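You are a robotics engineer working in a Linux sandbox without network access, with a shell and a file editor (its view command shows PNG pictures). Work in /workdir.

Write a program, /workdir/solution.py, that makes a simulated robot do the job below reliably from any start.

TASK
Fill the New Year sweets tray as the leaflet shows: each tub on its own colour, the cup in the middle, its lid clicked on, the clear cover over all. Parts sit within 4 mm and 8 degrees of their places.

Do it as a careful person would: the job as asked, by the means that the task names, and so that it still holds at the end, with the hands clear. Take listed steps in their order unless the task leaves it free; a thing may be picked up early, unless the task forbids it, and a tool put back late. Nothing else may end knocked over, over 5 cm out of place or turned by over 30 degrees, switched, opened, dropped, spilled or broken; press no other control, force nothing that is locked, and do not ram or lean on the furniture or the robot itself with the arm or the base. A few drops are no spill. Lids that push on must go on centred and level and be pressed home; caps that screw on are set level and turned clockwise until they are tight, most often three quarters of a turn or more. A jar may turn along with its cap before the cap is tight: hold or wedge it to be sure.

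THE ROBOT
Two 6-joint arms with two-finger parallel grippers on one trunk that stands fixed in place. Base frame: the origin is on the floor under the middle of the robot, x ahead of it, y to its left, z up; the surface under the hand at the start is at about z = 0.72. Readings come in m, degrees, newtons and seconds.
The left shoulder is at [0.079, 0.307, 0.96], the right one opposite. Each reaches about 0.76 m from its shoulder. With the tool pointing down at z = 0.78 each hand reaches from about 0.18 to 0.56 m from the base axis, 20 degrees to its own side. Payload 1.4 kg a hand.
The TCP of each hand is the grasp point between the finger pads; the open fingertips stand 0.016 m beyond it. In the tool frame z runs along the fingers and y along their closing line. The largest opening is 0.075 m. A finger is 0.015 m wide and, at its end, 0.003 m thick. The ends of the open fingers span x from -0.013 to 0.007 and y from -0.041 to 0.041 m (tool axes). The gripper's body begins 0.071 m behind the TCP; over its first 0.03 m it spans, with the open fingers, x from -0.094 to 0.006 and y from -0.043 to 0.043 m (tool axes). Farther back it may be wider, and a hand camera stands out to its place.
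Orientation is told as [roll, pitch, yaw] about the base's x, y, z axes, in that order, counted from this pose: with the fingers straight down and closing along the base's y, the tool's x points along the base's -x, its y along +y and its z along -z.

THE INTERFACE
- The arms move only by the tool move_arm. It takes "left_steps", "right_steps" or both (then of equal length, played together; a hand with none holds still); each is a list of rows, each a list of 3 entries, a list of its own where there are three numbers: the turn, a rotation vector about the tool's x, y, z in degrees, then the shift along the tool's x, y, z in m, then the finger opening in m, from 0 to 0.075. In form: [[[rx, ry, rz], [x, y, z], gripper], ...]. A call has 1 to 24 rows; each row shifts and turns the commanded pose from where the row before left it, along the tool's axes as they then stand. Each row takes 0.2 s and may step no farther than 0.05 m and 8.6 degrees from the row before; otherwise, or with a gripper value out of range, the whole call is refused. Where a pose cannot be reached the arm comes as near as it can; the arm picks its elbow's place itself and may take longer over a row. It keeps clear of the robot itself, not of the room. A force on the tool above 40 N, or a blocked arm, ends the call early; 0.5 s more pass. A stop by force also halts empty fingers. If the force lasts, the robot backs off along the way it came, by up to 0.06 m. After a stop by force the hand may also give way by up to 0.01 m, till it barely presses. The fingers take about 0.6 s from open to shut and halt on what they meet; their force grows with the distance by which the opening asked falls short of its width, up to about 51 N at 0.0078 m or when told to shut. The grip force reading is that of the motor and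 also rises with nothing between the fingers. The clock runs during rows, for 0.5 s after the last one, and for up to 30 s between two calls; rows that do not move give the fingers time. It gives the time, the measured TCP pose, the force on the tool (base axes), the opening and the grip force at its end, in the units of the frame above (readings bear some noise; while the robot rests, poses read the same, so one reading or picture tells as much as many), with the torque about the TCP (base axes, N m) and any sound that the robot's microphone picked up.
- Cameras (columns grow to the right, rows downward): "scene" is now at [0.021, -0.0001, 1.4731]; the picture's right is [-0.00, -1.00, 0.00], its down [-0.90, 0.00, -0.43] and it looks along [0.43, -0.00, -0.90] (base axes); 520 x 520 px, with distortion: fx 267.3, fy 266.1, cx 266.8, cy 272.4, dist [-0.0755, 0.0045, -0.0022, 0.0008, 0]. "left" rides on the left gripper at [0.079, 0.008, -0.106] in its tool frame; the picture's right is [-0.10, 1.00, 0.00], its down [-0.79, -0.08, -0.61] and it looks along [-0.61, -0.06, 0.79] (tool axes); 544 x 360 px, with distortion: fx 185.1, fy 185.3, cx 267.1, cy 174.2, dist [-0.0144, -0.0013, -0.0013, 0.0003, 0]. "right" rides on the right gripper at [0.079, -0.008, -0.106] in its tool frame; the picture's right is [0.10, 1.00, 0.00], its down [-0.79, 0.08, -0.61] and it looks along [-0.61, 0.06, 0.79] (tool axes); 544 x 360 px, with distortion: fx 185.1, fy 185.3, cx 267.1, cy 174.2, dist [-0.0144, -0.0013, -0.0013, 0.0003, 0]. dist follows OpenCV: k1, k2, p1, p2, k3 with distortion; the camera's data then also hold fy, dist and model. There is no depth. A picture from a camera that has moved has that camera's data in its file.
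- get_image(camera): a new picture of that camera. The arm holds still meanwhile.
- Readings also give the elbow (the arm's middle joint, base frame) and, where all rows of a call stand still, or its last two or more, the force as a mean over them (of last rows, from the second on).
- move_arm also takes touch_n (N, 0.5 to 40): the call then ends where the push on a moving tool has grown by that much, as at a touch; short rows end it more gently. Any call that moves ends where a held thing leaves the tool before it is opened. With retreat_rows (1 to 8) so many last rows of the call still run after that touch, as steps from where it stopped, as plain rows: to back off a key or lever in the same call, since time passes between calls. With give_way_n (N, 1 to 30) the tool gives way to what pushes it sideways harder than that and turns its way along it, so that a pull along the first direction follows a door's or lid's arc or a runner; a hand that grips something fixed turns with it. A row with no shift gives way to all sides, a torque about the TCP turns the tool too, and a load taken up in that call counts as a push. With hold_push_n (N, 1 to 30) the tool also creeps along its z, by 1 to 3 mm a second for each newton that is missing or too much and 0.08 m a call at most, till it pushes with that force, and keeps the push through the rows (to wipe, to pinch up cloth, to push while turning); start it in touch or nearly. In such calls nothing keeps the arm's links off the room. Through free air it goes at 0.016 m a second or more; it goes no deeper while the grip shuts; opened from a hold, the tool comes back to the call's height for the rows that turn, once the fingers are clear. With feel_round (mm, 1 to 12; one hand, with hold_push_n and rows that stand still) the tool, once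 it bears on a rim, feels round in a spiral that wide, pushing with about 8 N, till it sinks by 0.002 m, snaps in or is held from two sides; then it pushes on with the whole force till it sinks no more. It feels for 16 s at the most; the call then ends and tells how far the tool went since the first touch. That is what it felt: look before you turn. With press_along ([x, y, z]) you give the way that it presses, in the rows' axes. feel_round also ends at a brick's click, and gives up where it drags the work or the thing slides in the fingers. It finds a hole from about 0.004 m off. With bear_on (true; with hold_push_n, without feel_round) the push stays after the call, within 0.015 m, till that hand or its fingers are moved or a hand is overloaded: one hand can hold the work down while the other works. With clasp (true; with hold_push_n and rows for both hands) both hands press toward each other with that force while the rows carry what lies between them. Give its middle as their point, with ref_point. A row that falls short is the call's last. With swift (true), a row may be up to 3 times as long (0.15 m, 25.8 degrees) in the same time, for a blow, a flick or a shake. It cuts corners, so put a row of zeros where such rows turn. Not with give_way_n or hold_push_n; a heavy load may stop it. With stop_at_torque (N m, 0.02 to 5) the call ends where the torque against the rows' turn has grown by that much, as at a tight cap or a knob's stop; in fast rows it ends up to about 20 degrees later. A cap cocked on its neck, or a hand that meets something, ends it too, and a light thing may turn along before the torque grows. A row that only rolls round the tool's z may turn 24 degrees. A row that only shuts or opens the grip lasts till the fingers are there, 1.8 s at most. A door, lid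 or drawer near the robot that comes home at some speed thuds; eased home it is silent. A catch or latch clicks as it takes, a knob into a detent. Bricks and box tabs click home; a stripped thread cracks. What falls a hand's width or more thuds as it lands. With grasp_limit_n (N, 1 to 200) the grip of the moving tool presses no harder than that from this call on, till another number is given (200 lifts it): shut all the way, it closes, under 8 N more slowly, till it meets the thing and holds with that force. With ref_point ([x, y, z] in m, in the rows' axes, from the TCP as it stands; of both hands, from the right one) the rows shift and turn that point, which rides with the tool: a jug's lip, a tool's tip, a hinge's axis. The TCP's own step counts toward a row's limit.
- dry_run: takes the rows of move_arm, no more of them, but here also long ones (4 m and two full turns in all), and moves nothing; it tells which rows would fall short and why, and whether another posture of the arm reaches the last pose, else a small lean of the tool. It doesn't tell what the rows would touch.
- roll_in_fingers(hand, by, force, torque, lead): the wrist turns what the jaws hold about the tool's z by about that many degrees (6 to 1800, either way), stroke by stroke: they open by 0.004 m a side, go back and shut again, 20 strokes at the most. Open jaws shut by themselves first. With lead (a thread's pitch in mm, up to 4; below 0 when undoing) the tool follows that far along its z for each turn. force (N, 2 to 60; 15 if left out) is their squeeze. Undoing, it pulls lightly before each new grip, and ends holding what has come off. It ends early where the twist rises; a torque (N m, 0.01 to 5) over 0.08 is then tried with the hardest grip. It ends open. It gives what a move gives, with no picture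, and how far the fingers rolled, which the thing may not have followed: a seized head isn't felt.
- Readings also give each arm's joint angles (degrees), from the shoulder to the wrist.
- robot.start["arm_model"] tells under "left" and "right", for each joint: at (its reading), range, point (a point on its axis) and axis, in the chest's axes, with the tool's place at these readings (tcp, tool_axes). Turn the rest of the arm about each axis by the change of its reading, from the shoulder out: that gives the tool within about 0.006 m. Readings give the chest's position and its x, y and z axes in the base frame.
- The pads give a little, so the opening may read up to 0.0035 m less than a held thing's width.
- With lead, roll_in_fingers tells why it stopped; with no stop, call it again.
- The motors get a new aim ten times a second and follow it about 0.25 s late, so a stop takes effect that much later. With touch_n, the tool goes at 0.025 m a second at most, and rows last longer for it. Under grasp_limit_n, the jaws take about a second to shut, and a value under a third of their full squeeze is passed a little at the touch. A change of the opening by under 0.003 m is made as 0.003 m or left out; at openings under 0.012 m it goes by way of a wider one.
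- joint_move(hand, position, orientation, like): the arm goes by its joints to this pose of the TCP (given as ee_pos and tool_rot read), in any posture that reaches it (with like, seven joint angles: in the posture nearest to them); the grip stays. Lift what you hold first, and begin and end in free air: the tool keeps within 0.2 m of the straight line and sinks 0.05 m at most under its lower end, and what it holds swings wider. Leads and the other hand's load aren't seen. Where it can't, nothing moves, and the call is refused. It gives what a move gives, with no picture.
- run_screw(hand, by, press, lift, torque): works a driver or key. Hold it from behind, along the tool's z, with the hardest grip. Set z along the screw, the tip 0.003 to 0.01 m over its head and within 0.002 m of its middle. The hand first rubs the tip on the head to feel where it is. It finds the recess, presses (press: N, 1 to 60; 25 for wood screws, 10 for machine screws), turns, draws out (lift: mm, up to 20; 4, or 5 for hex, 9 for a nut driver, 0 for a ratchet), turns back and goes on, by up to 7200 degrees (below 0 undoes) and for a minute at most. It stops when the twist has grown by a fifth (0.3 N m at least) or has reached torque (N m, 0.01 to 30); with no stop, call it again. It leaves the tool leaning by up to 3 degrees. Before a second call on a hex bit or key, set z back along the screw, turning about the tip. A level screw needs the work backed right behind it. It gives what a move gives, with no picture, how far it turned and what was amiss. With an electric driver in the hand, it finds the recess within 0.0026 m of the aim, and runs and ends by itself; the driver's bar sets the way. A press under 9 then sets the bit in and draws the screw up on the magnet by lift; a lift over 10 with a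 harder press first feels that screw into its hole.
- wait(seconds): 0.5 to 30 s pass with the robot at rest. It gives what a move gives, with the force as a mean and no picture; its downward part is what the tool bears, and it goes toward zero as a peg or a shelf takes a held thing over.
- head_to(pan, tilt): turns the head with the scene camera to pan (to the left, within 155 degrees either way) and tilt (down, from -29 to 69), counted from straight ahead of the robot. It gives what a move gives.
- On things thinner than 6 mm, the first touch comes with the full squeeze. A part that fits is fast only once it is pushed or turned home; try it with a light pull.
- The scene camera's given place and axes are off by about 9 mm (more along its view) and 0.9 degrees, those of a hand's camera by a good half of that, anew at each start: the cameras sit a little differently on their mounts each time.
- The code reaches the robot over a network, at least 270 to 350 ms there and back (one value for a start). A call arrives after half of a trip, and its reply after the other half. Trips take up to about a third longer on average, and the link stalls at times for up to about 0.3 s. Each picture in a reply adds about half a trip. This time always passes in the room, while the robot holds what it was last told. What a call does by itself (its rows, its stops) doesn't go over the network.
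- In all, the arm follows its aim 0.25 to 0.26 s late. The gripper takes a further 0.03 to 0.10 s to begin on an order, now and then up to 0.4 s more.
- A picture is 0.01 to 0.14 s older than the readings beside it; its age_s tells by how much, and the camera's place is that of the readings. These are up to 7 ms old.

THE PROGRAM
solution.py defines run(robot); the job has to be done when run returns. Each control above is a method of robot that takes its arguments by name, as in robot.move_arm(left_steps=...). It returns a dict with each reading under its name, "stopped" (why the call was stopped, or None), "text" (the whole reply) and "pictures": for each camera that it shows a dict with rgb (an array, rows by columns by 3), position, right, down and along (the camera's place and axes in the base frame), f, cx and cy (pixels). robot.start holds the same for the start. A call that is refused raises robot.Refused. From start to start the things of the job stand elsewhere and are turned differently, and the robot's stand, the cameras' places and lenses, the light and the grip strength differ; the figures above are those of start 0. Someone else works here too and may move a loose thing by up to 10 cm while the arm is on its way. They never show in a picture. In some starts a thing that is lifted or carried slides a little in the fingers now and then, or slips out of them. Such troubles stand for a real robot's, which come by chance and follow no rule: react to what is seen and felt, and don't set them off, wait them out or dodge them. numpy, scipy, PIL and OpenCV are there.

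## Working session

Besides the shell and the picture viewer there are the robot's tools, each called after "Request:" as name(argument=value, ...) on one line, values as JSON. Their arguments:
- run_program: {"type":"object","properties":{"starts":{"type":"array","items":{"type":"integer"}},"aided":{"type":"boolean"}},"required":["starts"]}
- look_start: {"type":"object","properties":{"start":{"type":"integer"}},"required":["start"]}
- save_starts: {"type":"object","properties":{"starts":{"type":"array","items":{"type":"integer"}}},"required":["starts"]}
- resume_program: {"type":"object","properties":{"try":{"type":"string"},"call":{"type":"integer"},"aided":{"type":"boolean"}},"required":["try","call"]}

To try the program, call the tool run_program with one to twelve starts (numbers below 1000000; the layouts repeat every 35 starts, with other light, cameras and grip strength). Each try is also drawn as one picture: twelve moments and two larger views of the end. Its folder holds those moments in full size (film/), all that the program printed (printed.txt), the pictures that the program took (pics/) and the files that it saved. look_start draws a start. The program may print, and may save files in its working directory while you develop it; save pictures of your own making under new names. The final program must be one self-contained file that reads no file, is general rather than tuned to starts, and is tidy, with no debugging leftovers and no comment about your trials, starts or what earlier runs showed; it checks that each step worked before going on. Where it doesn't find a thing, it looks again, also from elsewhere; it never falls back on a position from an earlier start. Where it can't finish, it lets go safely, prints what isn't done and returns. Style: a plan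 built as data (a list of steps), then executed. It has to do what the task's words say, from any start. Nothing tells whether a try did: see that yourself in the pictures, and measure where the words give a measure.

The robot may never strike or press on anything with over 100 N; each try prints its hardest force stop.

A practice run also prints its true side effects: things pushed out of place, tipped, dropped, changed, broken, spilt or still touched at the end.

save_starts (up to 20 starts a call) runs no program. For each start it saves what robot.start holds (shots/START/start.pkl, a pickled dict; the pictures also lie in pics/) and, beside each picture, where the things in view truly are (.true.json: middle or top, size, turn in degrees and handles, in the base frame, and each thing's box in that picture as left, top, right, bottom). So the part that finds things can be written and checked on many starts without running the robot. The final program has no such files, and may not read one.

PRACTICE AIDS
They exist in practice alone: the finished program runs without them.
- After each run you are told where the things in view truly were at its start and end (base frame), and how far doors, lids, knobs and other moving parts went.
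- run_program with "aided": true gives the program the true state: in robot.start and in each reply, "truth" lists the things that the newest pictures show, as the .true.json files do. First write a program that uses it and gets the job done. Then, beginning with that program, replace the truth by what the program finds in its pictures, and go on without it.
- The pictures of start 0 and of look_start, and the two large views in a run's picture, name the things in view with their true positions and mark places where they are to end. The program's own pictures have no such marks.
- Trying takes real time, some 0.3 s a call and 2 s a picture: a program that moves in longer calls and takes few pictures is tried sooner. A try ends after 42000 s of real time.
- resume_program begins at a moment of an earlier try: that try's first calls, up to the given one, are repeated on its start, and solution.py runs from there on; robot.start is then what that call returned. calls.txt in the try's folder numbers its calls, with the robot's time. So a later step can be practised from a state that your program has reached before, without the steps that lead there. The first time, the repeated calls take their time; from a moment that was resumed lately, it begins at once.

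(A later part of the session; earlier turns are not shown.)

```bash
cd /workdir && cat src/a_geometry.py src/b_vision.py
```

```text
"""Fill the New Year sweets tray: six tubs, the cup, its lid and the clear cover.

The head camera finds the things roughly. Each arm then calibrates itself on the tray and on its
own fingers, and its hand camera measures each thing before it is gripped, while it is held and
after it is set down. Poses are 4 x 4 matrices in the base frame; units are m, degrees and N.
"""
from collections import Counter, defaultdict
from dataclasses import dataclass, replace
from functools import cache, cached_property
from itertools import product

import cv2
import numpy as np
from scipy import ndimage
from scipy.optimize import least_squares, linear_sum_assignment
from scipy.spatial import ConvexHull
from scipy.spatial.transform import Rotation


class Trouble(Exception):
    """A step did not go as planned; the executor looks again and tries anew."""


# ---------------------------------------------------------------- poses

inverse, norm = np.linalg.inv, np.linalg.norm
UP = np.array([0.0, 0.0, 1.0])


def shift(x=0.0, y=0.0, z=0.0):
    """Pure translations; the arguments broadcast."""
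    xyz = np.stack(np.broadcast_arrays(x, y, z), -1)
    pose = np.tile(np.eye(4), xyz.shape[:-1] + (1, 1))
    pose[..., :3, 3] = xyz
    return pose


def turn(axis, degrees):
    """Pure rotations about x, y or z."""
    angle = np.radians(degrees)
    i, j = {"x": (1, 2), "y": (2, 0), "z": (0, 1)}[axis]
    pose = np.tile(np.eye(4), np.shape(angle) + (1, 1))
    pose[..., i, i] = pose[..., j, j] = np.cos(angle)
    pose[..., j, i], pose[..., i, j] = np.sin(angle), -np.sin(angle)
    return pose


def standing(x, y, z, yaw=0.0):
    return shift(x, y, z) @ turn("z", yaw)


def nudged(pose, change):
    """The pose shifted by change[:3] and turned about its origin by the rotation vector change[3:]."""
    new = pose.copy()
    new[:3, :3] = Rotation.from_rotvec(change[3:], degrees=True).as_matrix() @ pose[:3, :3]
    new[:3, 3] += change[:3]
    return new


def difference(new, old):
    """The change for which nudged(old, change) is new."""
    spin = Rotation.from_matrix(new[..., :3, :3] @ old[:3, :3].T).as_rotvec(degrees=True)
    return np.concatenate([new[..., :3, 3] - old[:3, 3], spin], -1)


def angle_between(one, other):
    trace = (one[..., :3, :3] * other[..., :3, :3]).sum((-1, -2))
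    return np.degrees(np.arccos(np.clip((trace - 1) / 2, -1, 1)))


def is_near(one, other, distance, angle):
    return norm(one[:3, 3] - other[:3, 3]) < distance and angle_between(one, other) < angle


def carried(pose, points):
    return points @ np.swapaxes(pose[..., :3, :3], -1, -2) + pose[..., None, :3, 3]


def upright(pose, z):
    return standing(*pose[:2, 3], z, yaw_of(pose))


def yaw_of(pose):
    return np.degrees(np.arctan2(pose[..., 1, 0], pose[..., 0, 0]))


def tilt_of(pose):
    return np.degrees(np.arccos(np.clip(pose[..., 2, 2], -1, 1)))


def wrapped(degrees, period=360):
    return (degrees + period / 2) % period - period / 2


def heading(degrees):
    angle = np.radians(degrees)
    return np.stack([np.cos(angle), np.sin(angle), np.zeros_like(angle)], -1)


def unit(vectors):
    return vectors / np.maximum(norm(vectors, axis=-1, keepdims=True), 1e-12)


def span(low, high, step):
    return np.arange(low, high + step / 2, step)


def lattice(*axes):
    """All combinations of the given values, one a row."""
    return np.array(list(product(*axes)), float)


# ---------------------------------------------------------------- the things

TABLE = 0.72
TRAY_FLOOR, TRAY_TOP, SEAT_DISTANCE, LID_SEAT = 0.007, 0.019, 0.0604, 0.040
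SPOTS = 0.0607 * heading(30.0 + 60 * np.arange(6)) + 0.0063 * UP


@dataclass
class Edge:
    """Points on a line that a picture shows as a step (inner side higher) or a ridge in a channel."""
    channel: str
    points: np.ndarray
    outward: np.ndarray
    ridge: float = 0.0
    along: np.ndarray = None

    def __post_init__(self):
        if self.along is None:
            self.along = np.cross(UP, self.outward)


@dataclass(eq=False)
class Shape:
    """A thing's form in its own frame, whose origin is the middle of its foot.

    The profile lists (growth of the outline, height). Solids are convex, given by their corners.
    Face points lie on its coloured top and halo points just beside it. It is gripped across its
    width with that force, the fingertips at the height hold. Of a clear thing, the first solid is.
    """
    outline: Edge
    profile: list
    lines: list
    solids: list
    face: np.ndarray = None
    halo: np.ndarray = None
    width: float = 0.0
    hold: float = 0.0
    force: float = 12.0
    is_round: bool = True
    is_clear: bool = False

    @cached_property
    def planes(self):
        return [planes_around(corners) for corners in self.solids]

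    @cached_property
    def corners(self):
        return np.vstack(self.solids)

    @property
    def height(self):
        return self.corners[:, 2].max()

    @property
    def radius(self):
        return norm(self.corners[:, :2], axis=1).max()

    def edges(self, eye):
        """The lines, and the silhouette as seen from eye, which is given in the thing's frame."""
        if self.outline is None:
            return self.lines
        rim, steps = self.outline, np.array(self.profile)
        sight = eye[..., None, :] - rim.points - UP * steps[:, 1].mean()
        slope = -(sight * rim.outward).sum(-1) / np.maximum(sight[..., 2], 0.005)
        grow, z = np.moveaxis(steps[np.argmax(steps[:, 0] + slope[..., None] * steps[:, 1], -1)], -1, 0)
        points = rim.points + grow[..., None] * rim.outward + z[..., None] * UP
        return [Edge(rim.channel, points, rim.outward)] + self.lines


@dataclass
class Assembly:
    """Shapes at fixed poses, seen as one body."""
    parts: list

    def edges(self, eye):
        eye = eye.reshape(-1, 3).mean(0)
        for shape, pose in self.parts:
            others = solids_of([part for part in self.parts if part[1] is not pose])
            for edge in shape.edges(carried(inverse(pose), eye[None])[0]):
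                points, axes = carried(pose, edge.points), pose[:3, :3].T
                seen = unhidden(eye, points, others)
                yield Edge(edge.channel, points[seen], edge.outward[seen] @ axes, edge.ridge, edge.along[seen] @ axes)


def planes_around(corners):
    return np.unique(ConvexHull(corners).equations.round(6), axis=0)


def solids_of(parts):
    """The planes of all opaque solids of these (shape, pose) pairs."""
    return [planes @ inverse(pose) for shape, pose in parts for planes in shape.planes[shape.is_clear:]]


def unhidden(eye, points, solids):
    """Which points have none of the solids between them and the eye."""
    seen = np.ones(points.shape[:-1], bool)
    for planes in solids:
        start = planes[:, :3] @ eye + planes[:, 3] - 0.001
        rate = (points - eye) @ planes[:, :3].T
        cross = -start / np.where(np.abs(rate) < 1e-9, 1e-9, rate)
        enter, leave = np.where(rate < 0, cross, 0).max(-1), np.where(rate >= 0, cross, 1).min(-1)
        seen &= enter >= np.minimum(leave, 1)
    return seen


def circle(channel, radius, z=0.0, count=40, middle=0.0, ridge=0.0):
    outward = heading(np.arange(count) * 360 / count)
    return Edge(channel, middle + radius * outward + z * UP, outward, ridge)


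def straight(channel, start, end, count, ridge=0.0, outward=None):
    along = np.tile(unit(end - start), (count, 1))
    points = start + np.linspace(0.1, 0.9, count)[:, None] * (end - start)
    return Edge(channel, points, np.cross(along, UP) if outward is None else 0 * along + outward, ridge, along)


def joined(edges):
    parts = [np.concatenate([getattr(edge, name) for edge in edges]) for name in ("points", "outward", "along")]
    return Edge(edges[0].channel, parts[0], parts[1], edges[0].ridge, parts[2])


def prism(points, low, high):
    return np.vstack([points + low * UP, points + high * UP])


def drum(radius, low, high, count=24):
    return prism(circle("", radius, count=count).points, low, high)


def disc(radius, z):
    return np.vstack([circle("", share * radius, z, 8).points for share in (0.4, 1)])


def wedge(inset, z=0.0, channel="green", ridge=0.0):
    """A tub's outline and its corners; x points from the flat side to the curved one."""
    radius, flat, gap = 0.0874 - inset, 0.0335 + inset, 0.0026 + inset
    half_angle = 30 - np.degrees(np.arcsin(gap / radius))
    half_flat = (flat / 2 - gap) / np.cos(np.radians(30))
    apex = np.array([-SEAT_DISTANCE, 0, z])
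    arc = apex + radius * heading(np.linspace(-half_angle, half_angle, 9))
    left, right = apex + [flat, half_flat, 0], apex + [flat, -half_flat, 0]
    outward = heading(np.linspace(-half_angle, half_angle, 16) * 0.9)
    outline = joined([Edge(channel, apex + radius * outward, outward, ridge), straight(channel, arc[-1], left, 10),
                      straight(channel, left, right, 7), straight(channel, right, arc[0], 10)])
    return outline, np.vstack([arc, left, right])


def tray_lines():
    corners = heading(np.arange(7) * 60.0)
    top = 0.018 * UP
    ribs = [straight("gold", top + 0.0356 * a, top + end, count, ridge=0.003)
            for a, b in zip(corners, corners[1:]) for end, count in ((0.0356 * b, 6), (0.089 * a, 9))]
    return [joined(ribs), joined([circle("green", 0.0162, count=12, middle=spot) for spot in SPOTS])]


TRAY = Shape(circle("red", 0.0998, count=72), [(0, 0.0036), (0, 0.006), (-0.008, TRAY_TOP)], tray_lines(),
             [drum(0.0995, 0, TRAY_FLOOR, 36), drum(0.0925, 0, TRAY_TOP, 36)], circle("", 0.094, 0.009, 36).points,
             circle("", 0.11, 0.012).points)
TUB = Shape(wedge(0)[0], [(0, 0.0005), (0, 0.034)],
            [wedge(0.0008, 0.034, "white", ridge=0.002)[0], wedge(-0.0003, 0.034)[0]],
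            [prism(wedge(0)[1], 0, 0.034)], np.vstack([wedge(0.009, 0.034)[1], disc(0.01, 0.034)]),
            wedge(-0.003, 0.034)[0].points, width=0.054, hold=0.019, is_round=False)
CUP = Shape(circle("green", 0.0275), [(0, 0.0005), (0, 0.0408), (-0.002, 0.046)],
            [circle("white", 0.0246, 0.046, ridge=0.002)], [drum(0.028, 0, 0.046)], disc(0.017, 0.046),
            circle("", 0.029, 0.046).points, width=0.056, hold=0.033)
LID = Shape(circle("gold", 0.0282), [(0, 0.0015), (0, 0.0097), (-0.0015, 0.011)], [],
            [drum(0.0285, 0, 0.011)], disc(0.023, 0.011), circle("", 0.036, 0.011).points,
            width=0.057, hold=0.002)
COVER = Shape(circle("gold", 0.0123, count=20), [(0, 0.0575), (0, 0.0774), (-0.001, 0.078)],
              [circle("red", 0.0955, 0.005, 72, ridge=0.007)], [drum(0.097, 0, 0.057, 36), drum(0.013, 0.057, 0.078)],
              disc(0.007, 0.075), circle("", 0.022, 0.075).points, width=0.026, hold=0.062, force=25.0, is_clear=True)

# Each thing's shape and the tint of its face against the mat: logs of red/green, blue/green and brightness.
THINGS = {
    "tray": (TRAY, (1.20, -0.10, -0.75)),
    "green tub": (TUB, (-0.17, -0.46, -0.08)),
    "pink tub": (TUB, (0.20, 0.03, 0.50)),
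    "orange tub": (TUB, (0.42, -0.41, 0.08)),
    "white tub": (TUB, (0.04, -0.08, 0.48)),
    "brown tub": (TUB, (0.26, -0.15, -0.16)),
    "yellow tub": (TUB, (0.11, -0.55, 0.33)),
    "cup": (CUP, (1.06, -0.08, -0.50)),
    "lid": (LID, (0.23, -0.93, -0.15)),
    "cover": (COVER, (0.26, -0.92, -0.19)),
}
SHAPES = {name: shape for name, (shape, _) in THINGS.items()}
TUBS = [name for name, shape in SHAPES.items() if shape is TUB]


# ---------------------------------------------------------------- seeing

CELL = 0.004
CELL_X, CELL_Y = span(0.16, 0.88, CELL), span(-0.68, 0.68, CELL)
CELLS = lattice(CELL_X, CELL_Y, [TABLE]).reshape(len(CELL_X), len(CELL_Y), 3)

# How far a fit may move a thing that stands level, one that may lie anyhow, and one between the pads.
UPRIGHT = (0.005, 0.005, 0.001, 0.4, 0.4, 5)
ANYHOW = (0.005, 0.005, 0.005, 4, 4, 5)
HELD = (0.001, 0.004, 0.003, 4, 1.5, 2)


def cell_index(points):
    index = np.round((points[..., :2] - CELLS[0, 0, :2]) / CELL).astype(int)
    return tuple(np.moveaxis(np.clip(index, 0, np.array(CELLS.shape[:2]) - 1), -1, 0))


class View:
    """A picture, the pose of its camera, and the channels in which edges are sought."""

    def __init__(self, picture):
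        self.picture = picture
        self.pose = shift(*picture["position"])
        axes = np.array([picture["right"], picture["down"], picture["along"]]).T
        self.pose[:3, :3] = Rotation.from_matrix(axes).as_matrix()
        self.rgb = cv2.GaussianBlur(picture["rgb"].astype(np.float32), (0, 0), 0.6)
        level = cv2.GaussianBlur(self.rgb.max(-1), (0, 0), 10) + 25
        red, green, blue = np.moveaxis(self.rgb, -1, 0) / level
        self.channels = {"white": 1.2 * np.minimum(green, blue), "green": 1.5 * green, "dark": -green,
                         "red": 1.5 * (red - green), "gold": 2 * (green - blue)}
        du, dv = (cv2.Sobel(np.log(self.rgb + 25), -1, *order) / 8 for order in ((1, 0), (0, 1)))
        self.gradients = [part.sum(-1) for part in (du * du - dv * dv, 2 * du * dv, du * du + dv * dv)]
        self.blockers = []

    @property
    def eye(self):
        return self.pose[:3, 3]

    def pixels(self, points):
        local = (points - self.eye) @ self.pose[:3, :3]
        depth = np.maximum(local[..., 2], 1e-3)
        x, y = np.clip(local[..., 0] / depth, -2, 2), np.clip(local[..., 1] / depth, -2, 2)
        lens = self.picture
        k1, k2, p1, p2, k3 = lens["dist"]
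        rr = x * x + y * y
        radial = 1 + rr * (k1 + rr * (k2 + rr * k3))
        u = x * radial + 2 * p1 * x * y + p2 * (rr + 2 * x * x)
        v = y * radial + 2 * p2 * x * y + p1 * (rr + 2 * y * y)
        return np.stack([lens["f"] * u + lens["cx"], lens["fy"] * v + lens["cy"]], -1)

    def shows(self, points, blockers=()):
        """Which points lie in the picture with nothing in front of them."""
        pixels = self.pixels(points)
        inside = ((pixels > 4) & (pixels < np.array(self.rgb.shape[1::-1]) - 5)).all(-1)
        return inside & unhidden(self.eye, points, [*self.blockers, *blockers])

    def raw_tints(self, points):
        pixels = self.pixels(points)
        red, green, blue = (np.log(sample(self.rgb[..., k], pixels) + 12) for k in range(3))
        return np.stack([red - green, blue - green, (red + green + blue) / 3], -1)

    @cached_property
    def mat(self):
        """For each cell of the table: whether it shows the bare mat, and the mat's tint round it."""
        tints, shown = cv2.GaussianBlur(self.raw_tints(CELLS), (0, 0), 1), self.shows(CELLS)
        greys = tints[shown & (np.abs(CELLS - [0.4, 0, TABLE]) < [0.18, 0.4, 1]).all(-1)][::5]
        greys = greys[(np.abs(greys[:, :2]) < 0.3).all(1) & (greys[:, 2] > 4.2)]
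        if len(greys) < 20:
            raise Trouble("the mat is not in view")
        alike = norm((greys[:, None] - greys[::10]) / [0.03, 0.03, 0.15], axis=-1) < 1
        local = usual = greys[alike[:, alike.sum(0).argmax()]].mean(0)
        for darker, brighter in ((0.5, 0.2), (0.4, 0.17)):
            off = tints - local
            grey = (norm(off[..., :2], axis=-1) < 0.08) & (off[..., 2] > -darker) & (off[..., 2] < brighter)
            patches, _ = ndimage.label(ndimage.binary_opening(grey & shown))
            bare = (patches > 0) & (np.bincount(patches.ravel())[patches] * CELL ** 2 > 0.004)
            share = cv2.GaussianBlur(bare * 1.0, (0, 0), 0.05 / CELL)[..., None]
            local = usual + cv2.GaussianBlur(bare[..., None] * (tints - usual), (0, 0), 0.05 / CELL) / (share + 0.01)
        return bare, local

    def tints(self, points):
        return self.raw_tints(points) - self.mat[1][cell_index(points)]

    def traced(self, edge, poses):
        """An edge's points in the base frame, their pixels and the outward normals there."""
        points = carried(poses, edge.points)
        axes = np.swapaxes(poses[..., :3, :3], -1, -2)
        pixels = self.pixels(points)
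        normal = unit(self.pixels(points + 1e-4 * edge.along @ axes) - pixels)[..., ::-1] * [1, -1]
        side = ((self.pixels(points + 1e-4 * edge.outward @ axes) - pixels) * normal).sum(-1)
        return points, pixels, normal * np.sign(side)[..., None]

    def contrast(self, edge, pixels, normal, points, slack=0.0):
        """How strongly the picture shows that kind of edge at these pixels."""
        channel = self.channels[edge.channel]
        if not edge.ridge:
            reach = normal * (1.0 + slack)
            return sample(channel, pixels - reach) - sample(channel, pixels + reach)
        width = edge.ridge * self.picture["f"] / norm(points - self.eye, axis=-1)
        reach = normal * (np.maximum(0.8 * width, 1.8) + slack)[..., None]
        sides = sample(channel, pixels - reach), sample(channel, pixels + reach)
        return 1.5 * (sample(channel, pixels) - 0.3 * np.maximum(*sides) - 0.35 * (sides[0] + sides[1]))


def sample(image, pixels):
    return ndimage.map_coordinates(image, [pixels[..., 1], pixels[..., 0]], order=1, mode="nearest")


def scores(view, shape, poses, blockers=(), slack=0.0):
    """For each pose, how well the picture shows the shape's edges there: about 0 to 1.

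    Half of it is for the kind of edge, half for its direction; slack widens both, in pixels.
    """
    straight_on, aslant, strength = (cv2.GaussianBlur(part, (0, 0), 0.7 + 0.5 * slack) for part in view.gradients)
    results = []
    for batch in np.array_split(poses, len(poses) // 1000 + 1):
        total, count, most = 0.0, 0.0, 0
        for edge in shape.edges(carried(inverse(batch), view.eye[None])[:, 0]):
            points, pixels, normal = view.traced(edge, batch)
            seen, (u, v) = view.shows(points, blockers), np.moveaxis(normal, -1, 0)
            kind = np.tanh(view.contrast(edge, pixels, normal, points, slack) / 0.2)
            direction = sample(straight_on, pixels) * (u * u - v * v) + sample(aslant, pixels) * 2 * u * v
            total = total + ((kind + direction / (sample(strength, pixels) + 0.002)) / 2 * seen).sum(-1)
            count, most = count + seen.sum(-1), most + seen.shape[-1]
        results.append(total / np.maximum(count, 0.3 * most))
    return np.concatenate(results)


def search(view, shape, pose, reach, step, yaws=(0,), heights=(0,), blockers=()):
    """The best of the poses within reach of this one, turned by those yaws and raised by those heights."""
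    dx, dy, dz, yaw = lattice(span(-reach, reach, step), span(-reach, reach, step), heights, yaws).T
    poses = shift(dx, dy, dz) @ pose @ turn("z", yaw)
    slack = 0.4 * step * view.picture["f"] / norm(pose[:3, 3] - view.eye)
    return poses[np.argmax(scores(view, shape, poses, blockers, slack))]


def edge_hits(view, shape, pose, reach, blockers):
    """Per visible model point: its place on the thing, and the nearest edge's pixel, normal and weight."""
    offsets = span(-reach, reach, 0.25)
    hits = []
    for edge in shape.edges(carried(inverse(pose), view.eye[None])[0]):
        points, pixels, normal = view.traced(edge, pose)
        track = pixels[:, None] + offsets[:, None] * normal[:, None]
        response = view.contrast(edge, track, normal[:, None], points[:, None])
        peak = np.zeros(response.shape, bool)
        peak[:, 1:-1] = (response[:, 1:-1] >= response[:, :-2]) & (response[:, 1:-1] > response[:, 2:])
        merit = np.where(peak, np.clip(response, 0, 0.6), 0) * np.exp(-0.5 * (offsets / (0.7 * reach)) ** 2)
        rows, best = np.arange(len(points)), merit.argmax(1)
        weight = np.where(peak[rows, best], np.clip((response[rows, best] - 0.04) / 0.1, 0, 1), 0)
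        seen = view.shows(points, blockers)
        hits.append([edge.points[seen], track[rows, best][seen], normal[seen], weight[seen]])
    return [np.concatenate(column) for column in zip(*hits)]


def fit(view, shape, pose, spread, blockers=(), reaches=(5, 3, 2, 2)):
    """Move the shape onto its edges; spread says how far it may stray along and about its own axes.

    Returns the pose and the share of the visible edges that agree with it.
    """
    spread, change, first = np.array(spread), np.zeros(6), pose
    for reach in reaches:
        points, targets, normal, weight = edge_hits(view, shape, pose, reach, blockers)
        if weight.sum() < 8:
            return pose, 0.0

        def misses(trial):
            return ((view.pixels(carried(first @ nudged(shift(), trial * spread), points)) - targets) * normal).sum(-1)

        for _ in range(4):
            miss = misses(change)
            slope = np.stack([(misses(change + 1e-3 * axis) - miss) / 1e-3 for axis in np.eye(6)], 1)
            trust = weight / (1 + (miss / (0.3 * reach)) ** 2) / 0.8 ** 2
            change = change - np.linalg.solve(slope.T * trust @ slope + np.eye(6), slope.T @ (trust * miss) + change)
        pose = first @ nudged(shift(), change * spread)
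    return pose, float(((np.abs(misses(change)) < 1.0) * weight).sum() / max(len(weight), 25))


def tint_errors(name, tints):
    """How far tints lie from the thing's own; 1 is the limit. Gold and lacquer shine, so they vary more."""
    shape, own = THINGS[name]
    limits = {TUB: (0.12, 0.13, 0.3), CUP: (0.4, 0.2, 0.6), TRAY: (0.6, 0.3, 1.2)}.get(shape, (0.3, 0.55, 1.8))
    return norm((tints - own) / limits, axis=-1)


def stencil(shape, yaw):
    """A filter over the cells: the mean just outside the shape's face less the mean inside it."""
    size = int(shape.radius / CELL) + 5
    kernel = np.zeros((2 * size + 1, 2 * size + 1))
    for points, sign in ((shape.halo, 1), (shape.face, -1)):
        index = np.round(carried(turn("z", yaw), points)[:, :2] / CELL).astype(int) + size
        np.add.at(kernel, tuple(index.T), sign / len(points))
    return kernel


def merit(view, name, pose, blockers=()):
    """How well the picture shows the thing at this pose, by its edges and its colour: above 0.5 if it is there."""
    shape = SHAPES[name]
    tints = view.tints(carried(pose, shape.face))
    error = max(tint_errors(name, np.median(tints, 0)) - 0.6, 0) + (shape is LID) * 2 * tints[:, 2].std()
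    return scores(view, shape, pose[None], blockers)[0] - 0.5 * error


def discover(view, name, blockers=(), shunned=()):
    """Seek a thing on the whole table. Returns its likeliest pose, or None."""
    shape = SHAPES[name]
    raised = CELLS + UP * shape.face[:, 2].mean()
    errors = np.minimum(tint_errors(name, view.tints(raised)), 1.6)
    on_mat = cv2.GaussianBlur(view.mat[0] * 1.0, (0, 0), (shape.radius + 0.01) / CELL)
    yaws = {TUB: span(0, 350, 10), TRAY: span(-30, 25, 5)}.get(shape, [0.0])
    contrasts = np.max([cv2.filter2D(errors, -1, stencil(shape, yaw)) for yaw in yaws], 0)
    contrasts *= np.minimum(on_mat / 0.3, 1) * view.shows(raised)
    for place in shunned:
        contrasts[norm(CELLS[..., :2] - place[:2], axis=-1) < 0.03] = 0
    best, found = 0.5, None
    for _ in range(5):
        contrast, cell = contrasts.max(), CELLS.reshape(-1, 3)[contrasts.argmax()]
        if contrast < 0.15 or best > 0.85:
            break
        contrasts[norm(CELLS - cell, axis=-1) < 0.035] = 0
        pose = search(view, shape, shift(*cell), 0.0175, 0.0035, yaws, blockers=blockers)
        pose, _ = fit(view, shape, pose, UPRIGHT, blockers, reaches=(3, 2, 2))
        worth = merit(view, name, pose, blockers) + 0.3 * contrast
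        if worth > best:
            best, found = worth, pose
    return found
```

```bash
cd /workdir && cat src/c_kinematics.py src/d_arm.py
```

```text
# ---------------------------------------------------------------- the robot's build

SIDE = {"left": 1, "right": -1}
DOWN = turn("y", 180)
UPPER_ARM, FOREARM, ELBOW_OFFSET, WRIST_LINK = 0.264, 0.2523, 13.77, 0.074
WRIST_TO_TCP = shift(0.045, 0, 0.166)
FULL_OPENING = 0.075


def shoulder(hand):
    return np.array([0.06, 0.3 * SIDE[hand], 0.96])


def tool_pose(hand, joints):
    """Forward kinematics; joints are swing, shoulder, elbow, wrist pitch, wrist cant and roll."""
    swing, lift, bend, pitch, cant, roll = np.moveaxis(joints, -1, 0)
    return (shift(*shoulder(hand)) @ turn("z", swing) @ shift(0.02) @ turn("y", lift) @ shift(z=UPPER_ARM)
            @ turn("y", bend - ELBOW_OFFSET) @ shift(z=FOREARM) @ turn("y", pitch + ELBOW_OFFSET)
            @ shift(z=WRIST_LINK) @ turn("x", cant) @ turn("z", roll) @ WRIST_TO_TCP)


def joint_angles(hand, pose):
    """Inverse kinematics, and the distance that upper arm and forearm have to span."""
    wrist = (pose @ inverse(WRIST_TO_TCP))[..., :3, 3] - shoulder(hand)
    swing = np.degrees(np.arctan2(wrist[..., 1], wrist[..., 0]))
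    local = turn("z", -swing) @ pose
    pitch = np.arctan2(local[..., 0, 2], local[..., 2, 2]) % (2 * np.pi)
    out = np.hypot(wrist[..., 0], wrist[..., 1]) - 0.02 - WRIST_LINK * np.sin(pitch)
    up = wrist[..., 2] - WRIST_LINK * np.cos(pitch)
    stretch = np.hypot(out, up)
    bend = np.arccos(np.clip((stretch ** 2 - UPPER_ARM ** 2 - FOREARM ** 2) / (2 * UPPER_ARM * FOREARM), -1, 1))
    lift = np.arctan2(out, up) - np.arctan2(FOREARM * np.sin(bend), UPPER_ARM + FOREARM * np.cos(bend))
    local = turn("y", -np.degrees(pitch)) @ local
    cant = np.arctan2(-local[..., 1, 2], local[..., 2, 2])
    roll = np.arctan2(-local[..., 0, 1], local[..., 0, 0])
    joints = np.degrees(np.stack([np.radians(swing), lift, bend, pitch - lift - bend, cant, roll], -1))
    return joints + [0, 0, ELBOW_OFFSET, -ELBOW_OFFSET, 0, 0], stretch


def strain(hand, poses):
    """The cost of coming near the arm's limits; infinite beyond them."""
    joints, stretch = joint_angles(hand, poses)
    loads = [(stretch, 0.485, 0.507), (-stretch, -0.22, -0.16), (np.abs(joints[..., 3]), 72, 85),
             (np.abs(joints[..., 4]), 40, 70), (np.abs(joints[..., 5]), 98, 112),
             (-SIDE[hand] * poses[..., 1, 3], 0.12, 0.22)]
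    excess = np.array([np.maximum(value - easy, 0) / (limit - easy) for value, easy, limit in loads])
    return np.where(excess.max(0) > 1, np.inf, 4 * (excess ** 2).sum(0))


# A finger's cross-sections (z, back x, thickness), and its outline as the hand camera sees it.
FINGER_FRONT = 0.007
FINGER_SECTIONS = 0.001 * np.array([(18, -7.5, 3), (8, -15, 4.5), (0, -22, 6), (-8, -27, 8), (-15, -31, 10),
                                    (-30, -40, 17), (-50, -48, 25)])
FINGER_OUTLINE = 0.001 * np.array([(6.5, 25, -50), (6.5, 16.8, -30), (6.5, 9.9, -15), (6.5, 6, 0), (6.5, 3.1, 18),
                                   (4.5, 1.1, 19), (-7.5, 1.1, 18), (-23.3, 1.1, -2), (-35.9, 1.1, -25)])
PALM = lattice(np.linspace(-0.094, 0.006, 5), np.linspace(-0.043, 0.043, 4), [-0.071, -0.11, -0.16])
CAMERA = np.array([(x, y, z) for y in (-0.028, 0, 0.028)
                   for x, z in ((0.096, -0.093), (0.11, -0.111), (0.062, -0.118), (0.076, -0.137))])


@cache
def gripper(millimetres):
    """The hand at this opening, in the tool frame."""
    half = np.array([0, millimetres / 2000, 0])
    finger = half + [(x, y, z) for z, back, thickness in FINGER_SECTIONS
                     for x in np.linspace(back, FINGER_FRONT, 4) for y in (0, thickness)]
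    lines = []
    for mirror in ([1, 1, 1], [1, -1, 1]):
        chain = (half + FINGER_OUTLINE) * mirror
        sides = np.array([[0, 1, 0]] * 4 + [[0, 0, 1]] + [[0, -1, 0]] * 3) * mirror
        lines += [straight("dark", a, b, 2 if side[2] else 5, outward=side)
                  for a, b, side in zip(chain, chain[1:], sides)]
    return Shape(None, [], [joined(lines)], [finger, finger * [1, -1, 1], PALM])


def hand_points(opening):
    return np.vstack([gripper(round(1000 * opening)).corners, CAMERA])


def fingers_at(lean, depth):
    """The tool leaning about its closing line, which lies along x, with its lowest point at z = 0.

    The part of the pads within that depth of the lowest point is centred on the z axis.
    """
    tool = turn("z", 90) @ turn("y", -lean) @ DOWN
    heights, backs, _ = FINGER_SECTIONS[::-1].T
    pad = lattice(span(-0.04, FINGER_FRONT, 0.001), [0], span(-0.02, heights[-1], 0.001))
    pad = carried(tool, pad[pad[:, 0] >= np.interp(pad[:, 2], heights, backs)])
    lowest = pad[:, 2].min()
    return shift(0, -pad[pad[:, 2] < lowest + depth, 1].mean(), -lowest) @ tool


# ---------------------------------------------------------------- an arm

class Arm:
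    """One arm. Its poses are the true ones of the TCP, as far as the calibration knows them."""

    def __init__(self, robot, hand):
        self.robot, self.hand, self.reply = robot, hand, robot.start
        self.told_mount = inverse(self.reading) @ View(robot.get_image(camera=hand)["pictures"][hand]).pose
        self.home = standing(0.17, 0.47 * SIDE[hand], 0.93, 50 * SIDE[hand]) @ DOWN
        self.errors = np.zeros(12)  # six joint offsets, then the change of the camera's mount
        self.sightings, self.fingertips = [], None
        self.order = FULL_OPENING
        self.sounds = []

    @property
    def reading(self):
        roll, pitch, yaw = self.reply[f"{self.hand}_tool_rot"]
        return standing(*self.reply[f"{self.hand}_ee_pos"], yaw) @ turn("y", pitch) @ turn("x", roll) @ DOWN

    @property
    def pose(self):
        return self.offset(self.reading, self.errors[:6])

    @property
    def opening(self):
        return self.reply[f"{self.hand}_opening"]

    @property
    def mount(self):
        return nudged(self.told_mount, self.errors[6:])

    def offset(self, pose, angles):
        """Where the tool would be with these angles added to the joints."""
        joints = joint_angles(self.hand, pose)[0]
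        return tool_pose(self.hand, joints + angles) @ inverse(tool_pose(self.hand, joints)) @ pose

    def send(self, rows, **options):
        for first in range(0, len(rows), 24):
            self.reply = self.robot.move_arm(**{f"{self.hand}_steps": rows[first:first + 24]}, **options)
            self.sounds.append(str(self.reply.get("heard", "")))
            if self.reply["stopped"]:
                raise Trouble(self.reply["stopped"])

    def follow(self, poses, stride=0.03):
        """Pass through the poses. Rows count from where the hand has got to, which makes up for its lag."""
        stations = [self.reading]
        for pose in poses:
            last = stations[-1]
            change = difference(self.offset(pose, -self.errors[:6]), last)
            count = int(max(norm(change[:3]) / stride, norm(change[3:]) / 8)) + 1
            stations += [nudged(last, change * (k + 1) / count) for k in range(count)]
        steps = difference(inverse(stations[:-1]) @ stations[1:], shift())
        self.send([[step[3:].tolist(), step[:3].tolist(), self.order] for step in steps])

    def settle(self, pose, tolerance=0.003, passes=4):
        """Go to the pose and correct until the hand is there. Returns how far off it stays."""
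        for _ in range(passes):
            miss = difference(pose, self.pose)
            if norm(miss[:2]) < tolerance and abs(miss[2]) < 2 * tolerance and norm(miss[3:]) < 0.5 + 400 * tolerance:
                break
            self.follow([pose])
        return norm(pose[:3, 3] - self.pose[:3, 3])

    def sink(self, pose, slack=0.001, push=0.012):
        """Go down to the pose, but yield once the command is push beyond the hand. Returns the height left."""
        surplus = 0.0
        for _ in range(12):
            before = self.pose[2, 3]
            step = min(before - pose[2, 3], 0.012)
            if step < slack or surplus > push:
                break
            self.follow([shift(z=before - step - pose[2, 3]) @ pose], stride=0.006)
            surplus += step - (before - self.pose[2, 3])
        return self.pose[2, 3] - pose[2, 3]

    def rise(self, height):
        """Go straight up, as far as the arm reaches."""
        poses = shift(z=np.linspace(0, height, 8)) @ self.pose
        reachable = poses[joint_angles(self.hand, poses)[1] < 0.509]
        if len(reachable):
            self.settle(reachable[-1])

    def grip(self, opening, force=200):
        self.order = min(opening, FULL_OPENING)
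        self.send([[[0, 0, 0], [0, 0, 0], self.order]] * 2, grasp_limit_n=force)

    def look(self):
        view = View(self.robot.get_image(camera=self.hand)["pictures"][self.hand])
        view.reading = view.pose @ inverse(self.told_mount)
        view.tool = self.offset(view.reading, self.errors[:6])
        view.pose = view.tool @ self.mount
        view.blockers = solids_of([(gripper(round(1000 * self.opening)), view.tool)])
        return view

    def find_fingers(self, views):
        """Measure the fingertips in the camera's frame; they alone stay dark in all the pictures."""
        view = View(dict(views[0].picture, rgb=np.max([view.picture["rgb"] for view in views], 0)))
        view.pose, fingers = self.mount, gripper(round(1000 * FULL_OPENING))
        pose = search(view, fingers, shift(), 0.009, 0.0015, heights=span(-0.009, 0.009, 0.003))
        pose, agreement = fit(view, fingers, pose, [0.004] * 3 + [0.3] * 3)
        if agreement < 0.6:
            raise Trouble(f"the {self.hand} camera does not show the fingers clearly")
        self.fingertips = (inverse(view.pose) @ pose)[:3, 3]

    def misfit(self, errors, tray):
        """How badly these errors explain the sightings, in standard deviations."""
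        mount, misses = nudged(self.told_mount, errors[6:]), []
        if self.sightings:
            joints, seen = map(np.array, zip(*self.sightings))
            found = tool_pose(self.hand, joints + errors[:6]) @ mount @ seen
            misses += list(difference(found, tray) / ([0.0006] * 3 + [0.25] * 3))
        if self.fingertips is not None:
            misses.append(carried(mount, self.fingertips[None])[0] / 0.0005)
        return np.concatenate([[], *misses])


def solve_errors(arms, tray):
    """Fit the arms' errors and the tray's pose to the sightings. Returns that pose and the worst misfit."""
    spread = np.array(([1.5] * 6 + [0.005] * 3 + [0.6] * 3) * len(arms) + [0.02, 0.02, 2.0])

    def unpack(values):
        *errors, (x, y, yaw) = np.split(values * spread, 12 * np.arange(1, len(arms) + 1))
        return errors, nudged(tray, np.array([x, y, 0, 0, 0, yaw]))

    def misfits(values):
        errors, pose = unpack(values)
        return np.concatenate([arm.misfit(own, pose) for arm, own in zip(arms, errors)] + [values])

    result = least_squares(misfits, np.zeros(len(spread)), ftol=1e-3)
    errors, pose = unpack(result.x)
    for arm, own in zip(arms, errors):
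        arm.errors = own
    return pose, np.abs(result.fun).max()
```

```bash
cd /workdir && cat src/e_table.py src/f_planner.py
```

```text
# ---------------------------------------------------------------- what is on the table

LAYER, LAYERS = 0.03, 10
PLATFORM_FRONT, PLATFORM_TOP = 0.165, 0.858
SPOT_TINTS = {"green tub": (-0.16, -0.68, 0.04), "pink tub": (0.18, 0.02, 0.47), "orange tub": (0.35, -0.77, 0.08),
              "white tub": (0.04, -0.05, 0.55), "brown tub": (0.45, -0.33, -0.3), "yellow tub": (0.1, -0.63, 0.3)}


class Table:
    """The poses of the things, which of them are in their seats, and the room that other things take."""

    def __init__(self):
        self.poses, self.seated, self.directions = {}, set(), {}
        self.room = np.ones((LAYERS + 1,) + CELLS.shape[:2])

    def parts(self, *skipped):
        return [(SHAPES[name], pose) for name, pose in self.poses.items() if name not in skipped]

    def blockers(self, *skipped):
        return solids_of(self.parts(*skipped))

    def forget(self, name):
        self.poses.pop(name, None)
        self.seated.discard(name)

    def seat(self, name):
        """The pose in which the thing is to end."""
        if name == "lid":
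            return self.poses["cup"] @ shift(z=LID_SEAT)
        floor = self.poses["tray"] @ shift(z=TRAY_FLOOR)
        return floor @ turn("z", self.directions[name]) @ shift(SEAT_DISTANCE) if name in TUBS else floor

    def filled_tray(self):
        """The tray and what sits in it as one body, in the tray's frame."""
        into_tray = inverse(self.poses["tray"])
        return Assembly([(SHAPES[name], into_tray @ self.poses[name]) for name in ["tray", *sorted(self.seated)]])

    def put(self, name, pose):
        """Note a thing's pose; what sits in the tray moves with it."""
        if name == "tray" and name in self.poses:
            motion = pose @ inverse(self.poses[name])
            self.poses.update({rider: motion @ self.poses[rider] for rider in self.seated})
        self.poses[name] = pose

    def read_spots(self, view):
        """Give each tub the compartment that shows its colour, as a spot or as the tub itself."""
        spots, tops = (np.median(view.tints(carried(self.poses["tray"], SPOTS[:, None] + disc(0.007, z))), 1)
                       for z in (0, TUB.height))
        costs = np.array([norm(((tops - THINGS[name][1]) if name in self.seated else (spots - SPOT_TINTS[name]))
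                               * [1, 0.8, 0.5], axis=1) for name in TUBS])
        tubs, places = linear_sum_assignment(costs)
        if np.median(costs[tubs, places]) > 0.3:
            raise Trouble("the colours in the tray cannot be told")
        self.directions = {TUBS[tub]: 30.0 + 60 * place for tub, place in zip(tubs, places)}

    def map_clutter(self, view):
        """Layer by layer, the signed distance from all that may stand where the view shows no mat."""
        bare = view.mat[0]
        known = ~unhidden(view.eye, CELLS, [planes @ inverse(pose) for shape, pose in self.parts()
                                            for planes in shape.planes])
        taken = ndimage.binary_opening(~bare & ~ndimage.binary_dilation(known, iterations=2), iterations=3)
        for layer in range(LAYERS):
            rays = CELLS + layer * LAYER * UP - view.eye
            taken &= ~bare[cell_index(view.eye + rays * (TABLE - view.eye[2]) / rays[..., 2:])]
            self.room[layer] = CELL * (ndimage.distance_transform_edt(~taken) - ndimage.distance_transform_edt(taken))

    def gaps(self, points, skipped, reach):
        """For each set of points, its least distance from the known things and the robot's platform."""
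        gaps = np.maximum(points[..., 0] - PLATFORM_FRONT, points[..., 2] - PLATFORM_TOP)
        for shape, pose in self.parts(*skipped):
            near = ((np.abs(points[..., :2] - pose[:2, 3]) < shape.radius + reach).all(-1)
                    & (points[..., 2] < pose[2, 3] + shape.height + reach))
            local = carried(inverse(pose), points[near])
            for planes in shape.planes:
                gaps[near] = np.minimum(gaps[near], (local @ planes[:, :3].T + planes[:, 3]).max(-1))
        return gaps.min(-1)

    def crowding(self, points, skipped=(), margin=0.008):
        """The cost of each set of points: high where it meets a known thing, mild in the clutter."""
        gaps = self.gaps(points, skipped, margin)
        layers = np.clip((points[..., 2] - TABLE - margin) // LAYER, 0, LAYERS).astype(int)
        room = self.room[(layers, *cell_index(points))].min(-1)
        return (4 * np.clip(1 - gaps / margin, 0, 3) ** 2 + BLOCKED * ((gaps < 0) | (points[..., 2].min(-1) < TABLE))
                + np.clip((margin + 0.01 - room) / 0.004, 0, 25))


# ---------------------------------------------------------------- planning

BLOCKED = 100.0
HOVER = 0.04
LEANS = span(-25, 50, 5)


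@dataclass
class Move:
    """Take the thing, as it stands at start, with the tool at pick, and set it down."""
    name: str
    hand: str
    start: np.ndarray
    pick: np.ndarray
    grip: np.ndarray  # the tool in the frame of the held thing
    end: np.ndarray  # the thing as it is let go: in the frame of its seat, or of the base if it is put aside
    aside: bool
    cost: float


@cache
def grips(shape):
    """Tool poses in the thing's frame and their costs."""
    depth = min(shape.height - shape.hold, 0.012)
    flips = [0] if shape.is_round else [0, 180]
    poses = [standing(0, 0, shape.hold, flip) @ fingers_at(lean, depth) for flip in flips for lean in LEANS]
    return np.array(poses), np.tile(((LEANS - 8) / 22) ** 2, len(flips))


def spins(shape):
    """The turns that leave the thing looking the same."""
    return turn("z", span(0, 345, 15) if shape.is_round else [0.0])


def tipped(angles, height):
    """Tilts across the closing line about a point at that height."""
    return shift(z=height) @ turn("y", angles) @ shift(z=-height)


def tool_costs(table, hand, tools, opening, skipped=()):
    """The cost of coming down to each of these tool poses from above."""
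    costs = np.maximum(strain(hand, tools), strain(hand, shift(z=HOVER) @ tools))
    reachable = np.isfinite(costs)
    costs[reachable] += table.crowding(carried(tools[reachable], hand_points(opening)), skipped)
    return costs


def loose_opening(shape):
    """How far the fingers open to let the thing go."""
    return shape.width + (0.005 if shape is CUP else 0.009)


def free_stands(table, name):
    """Poses on the bare mat, well apart from each other and from everything else, to put a thing aside."""
    shape = SHAPES[name]
    places = lattice(span(0.26, 0.5, 0.02), span(-0.3, 0.36, 0.02), [TABLE])
    room = np.minimum(table.gaps(places[:, None] + 0.005 * UP, [name], 0.2), table.room[(0, *cell_index(places))])
    chosen = []
    while room.max() > shape.radius + 0.012 and len(chosen) < 10:
        chosen.append(places[(np.minimum(room, shape.radius + 0.05) - 0.05 * norm(places - [0.36, 0, TABLE], axis=1)
                              ).argmax()])
        room[norm(places - chosen[-1], axis=1) < 0.07] = 0
    yaws = [0.0] if shape.is_round else span(0, 340, 20)
    return np.array([standing(*place, yaw) for place in chosen for yaw in yaws]).reshape(-1, 4, 4)


class Options:
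    """One hand's ways to pick a thing up and to seat it, for each grip and each cant of the pick.

    A canted pick reaches farther, but the thing rights itself deeper between the fingers.
    """

    def __init__(self, table, arm, name, bungled):
        self.table, self.hand, self.name, self.shape = table, arm.hand, name, SHAPES[name]
        shape, (self.grips, self.comfort) = self.shape, grips(self.shape)
        cants = np.array([0.0] if shape.is_round else [0, -7, 7, -14, 14, -20, 20, -25, 25])
        self.held = shift(z=-shape.width / 2 * np.sin(np.radians(np.abs(cants))))[:, None] @ self.grips
        self.starts = table.poses[name] @ spins(shape)
        self.picks = self.starts[:, None, None] @ tipped(cants, shape.hold)[:, None] @ self.grips
        self.pick_costs = (tool_costs(table, arm.hand, self.picks, min(shape.width + 0.03, FULL_OPENING), [name])
                           + self.comfort + (cants[:, None] / 6) ** 2 + 0.01 * angle_between(self.picks, arm.pose)
                           + 2 * norm(self.starts[0, :3, 3] - arm.pose[:3, 3]))
        for pose in bungled:
            self.pick_costs += 3 * (angle_between(self.picks, pose) < 25) * is_near(pose, self.starts[0], 0.05, 360)
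        tilts = np.array([0.0] if shape.is_round else [0, -4, 4, -8, 8, -12, 12])
        raised = shift(z=shape.width / 2 * np.sin(np.radians(np.abs(tilts)))) @ tipped(tilts, 0.006)
        self.ends = spins(shape) @ raised
        tools = table.seat(name) @ self.ends[:, None, None] @ self.held
        self.seat_costs = tool_costs(table, arm.hand, tools, loose_opening(shape), [name]) + (
            np.abs(tilts[:, None, None]) / 1.2)

    def stand_costs(self, stands):
        """For each stand, turn of the thing and grip, the cost of the tool being there."""
        tools = stands[:, None, None] @ spins(self.shape)[:, None] @ self.grips
        return tool_costs(self.table, self.hand, tools, FULL_OPENING, [self.name])

    def best(self, ends, end_costs, aside):
        """The cheapest move to one of these ends, whose costs are given by end, cant and grip."""
        totals = self.pick_costs.min(0) + end_costs
        end, cant, grip = np.unravel_index(totals.argmin(), totals.shape)
        spin = self.pick_costs[:, cant, grip].argmin()
        return Move(self.name, self.hand, self.starts[spin], self.picks[spin, cant, grip], self.held[cant, grip],
                    ends[end], aside, totals.min())


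def cheapest(moves):
    return min(moves, key=lambda move: move.cost)


def moves_aside(table, options, name, away_from=None):
    """Each hand's best move to a free stand, from where the thing is easiest to seat."""
    stands = free_stands(table, name)
    if away_from is not None:
        stands = stands[norm(stands[:, :3, 3] - away_from[:3, 3], axis=1) > SHAPES[name].radius + 0.17]
    if not len(stands):
        return []
    there = [option.stand_costs(stands) for option in options]
    onward = np.min([(costs.min(1) + option.comfort + option.seat_costs[:, 0].min(0)).min(1)
                     for option, costs in zip(options, there)], 0)
    if away_from is not None:
        onward = np.minimum(onward, 10)
    ends = (stands[:, None] @ spins(SHAPES[name])).reshape(-1, 4, 4)
    return [option.best(ends, (costs + onward[:, None, None] + 7).reshape(len(ends), 1, -1), True)
            for option, costs in zip(options, there)]


def next_move(table, arms, name, bungled):
    """The move that brings the thing to its seat, or on its way, or clears a neighbour out of the way."""
    options = [Options(table, arm, name, bungled) for arm in arms]
    move = cheapest([option.best(option.ends, option.seat_costs, False) for option in options])
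    if move.cost > 10:
        move = cheapest([move] + moves_aside(table, options, name))
    here = table.poses[name]
    apart = {other: norm(pose[:3, 3] - here[:3, 3]) - SHAPES[other].radius for other, pose in table.poses.items()
             if other not in {name, "tray", *table.seated}}
    for other in sorted(apart, key=apart.get):
        if move.cost >= BLOCKED and apart[other] < 0.1:
            options = [Options(table, arm, other, bungled) for arm in arms]
            move = cheapest([move] + moves_aside(table, options, other, away_from=here))
    if move.cost >= BLOCKED:
        raise Trouble(f"no hand can bring the {name} to its place")
    return move


def way_out(table, move, tool):
    """The move that sets a held thing down on the handiest free stand."""
    ends = (free_stands(table, move.name)[:, None] @ spins(SHAPES[move.name])).reshape(-1, 4, 4)
    ends = np.concatenate([ends, move.start[None]])
    tools = ends @ move.grip
    costs = (tool_costs(table, move.hand, tools, FULL_OPENING, [move.name]) + 0.01 * angle_between(tools, tool)
             + 5 * norm(tools[:, :3, 3] - tool[:3, 3], axis=1) + tilt_of(ends))
    return replace(move, end=ends[costs.argmin()], aside=True)


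def press_pose(table, arms):
    """The arm and the pose in which its shut fingertips touch the middle of the lid."""
    top = shift(*table.poses["lid"][:3, 3]) @ shift(z=LID.height)
    tools = top @ spins(LID)[:, None] @ np.array([fingers_at(lean, 0.002) for lean in LEANS])
    costs = np.array([tool_costs(table, arm.hand, tools, 0.0, ["lid"]) + (LEANS / 15) ** 2
                      + 0.01 * angle_between(tools, arm.pose) + 2 * norm(top[:3, 3] - arm.pose[:3, 3])
                      for arm in arms])
    if costs.min() >= BLOCKED:
        raise Trouble("no hand reaches the lid")
    which, spin, lean = np.unravel_index(costs.argmin(), costs.shape)
    return arms[which], tools[spin, lean]


def attitude(hand, pose):
    """Roll, pitch and yaw of the tool, the yaw counted the way that the wrist has to turn."""
    yaw, pitch, roll = Rotation.from_matrix((pose @ DOWN)[:3, :3]).as_euler("ZYX", degrees=True)
    joints = joint_angles(hand, pose)[0]
    wound = joints[0] - joints[5]
    return np.array([roll, pitch, wound + wrapped(yaw - wound)])


def route(table, hand, start, end, points, skipped=()):
    """The way across from above start to above end, as low and straight as the room for these points allows."""
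    first, last = attitude(hand, start), attitude(hand, end)
    count = int(max(norm(end[:3, 3] - start[:3, 3]) / 0.022, norm(last - first) / 6)) + 3
    share = np.linspace(0, 1, count)[:, None]
    roll, pitch, yaw = (first + share * (last - first)).T
    tools = turn("z", yaw) @ turn("y", pitch) @ turn("x", roll) @ DOWN
    inward = unit(([0.3, 0.2 * SIDE[hand], 0] - (start + end)[:3, 3] / 2) * [1, 1, 0])
    lowest, ways = min(start[2, 3], end[2, 3]), []
    for lift, bow in product((0, 0.012, 0.025, 0.04, 0.06, 0.09, 0.13), (0, 0.02, 0.05, 0.1, 0.16)):
        a, b = (np.maximum(pose[:3, 3], [-1, -1, lowest + lift]) for pose in (start, end))
        way = shift(*(a + share * (b - a) + bow * np.sin(np.pi * share) * inward).T) @ tools
        costs = np.minimum(strain(hand, way), 60) / 2 + table.crowding(carried(way, points), skipped, 0.016)
        ways.append((costs.max() / 2 + costs.mean() + 20 * lift + 8 * bow, way))
    return min(ways, key=lambda entry: entry[0])[1]


def calibration_poses(table, hand, count=6):
    """Reachable tool poses that look at the tray, as unlike each other as may be."""
    yaw, lean, cant, distance = lattice(span(-135, 135, 15), span(-15, 30, 15), (-20, 0, 20), (0.125, 0.18)).T
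    tools = (shift(*table.poses["tray"][:3, 3]) @ turn("z", yaw) @ turn("y", -lean) @ turn("x", cant) @ DOWN
             @ shift(0.015, 0, -distance))
    costs = strain(hand, tools) + table.crowding(carried(tools, hand_points(FULL_OPENING)), margin=0.04)
    tools = tools[costs <= np.sort(costs)[4 * count] + 1]
    joints = joint_angles(hand, tools)[0] * [3, 2, 1, 2, 2, 1]
    chosen = [norm(joints - joints.mean(0), axis=1).argmin()]
    while len(chosen) < count:
        chosen.append(norm(joints[:, None] - joints[chosen], axis=2).min(1).argmax())
    return tools[[chosen[0], *sorted(chosen[1:], key=lambda index: joints[index, 5])]]
```

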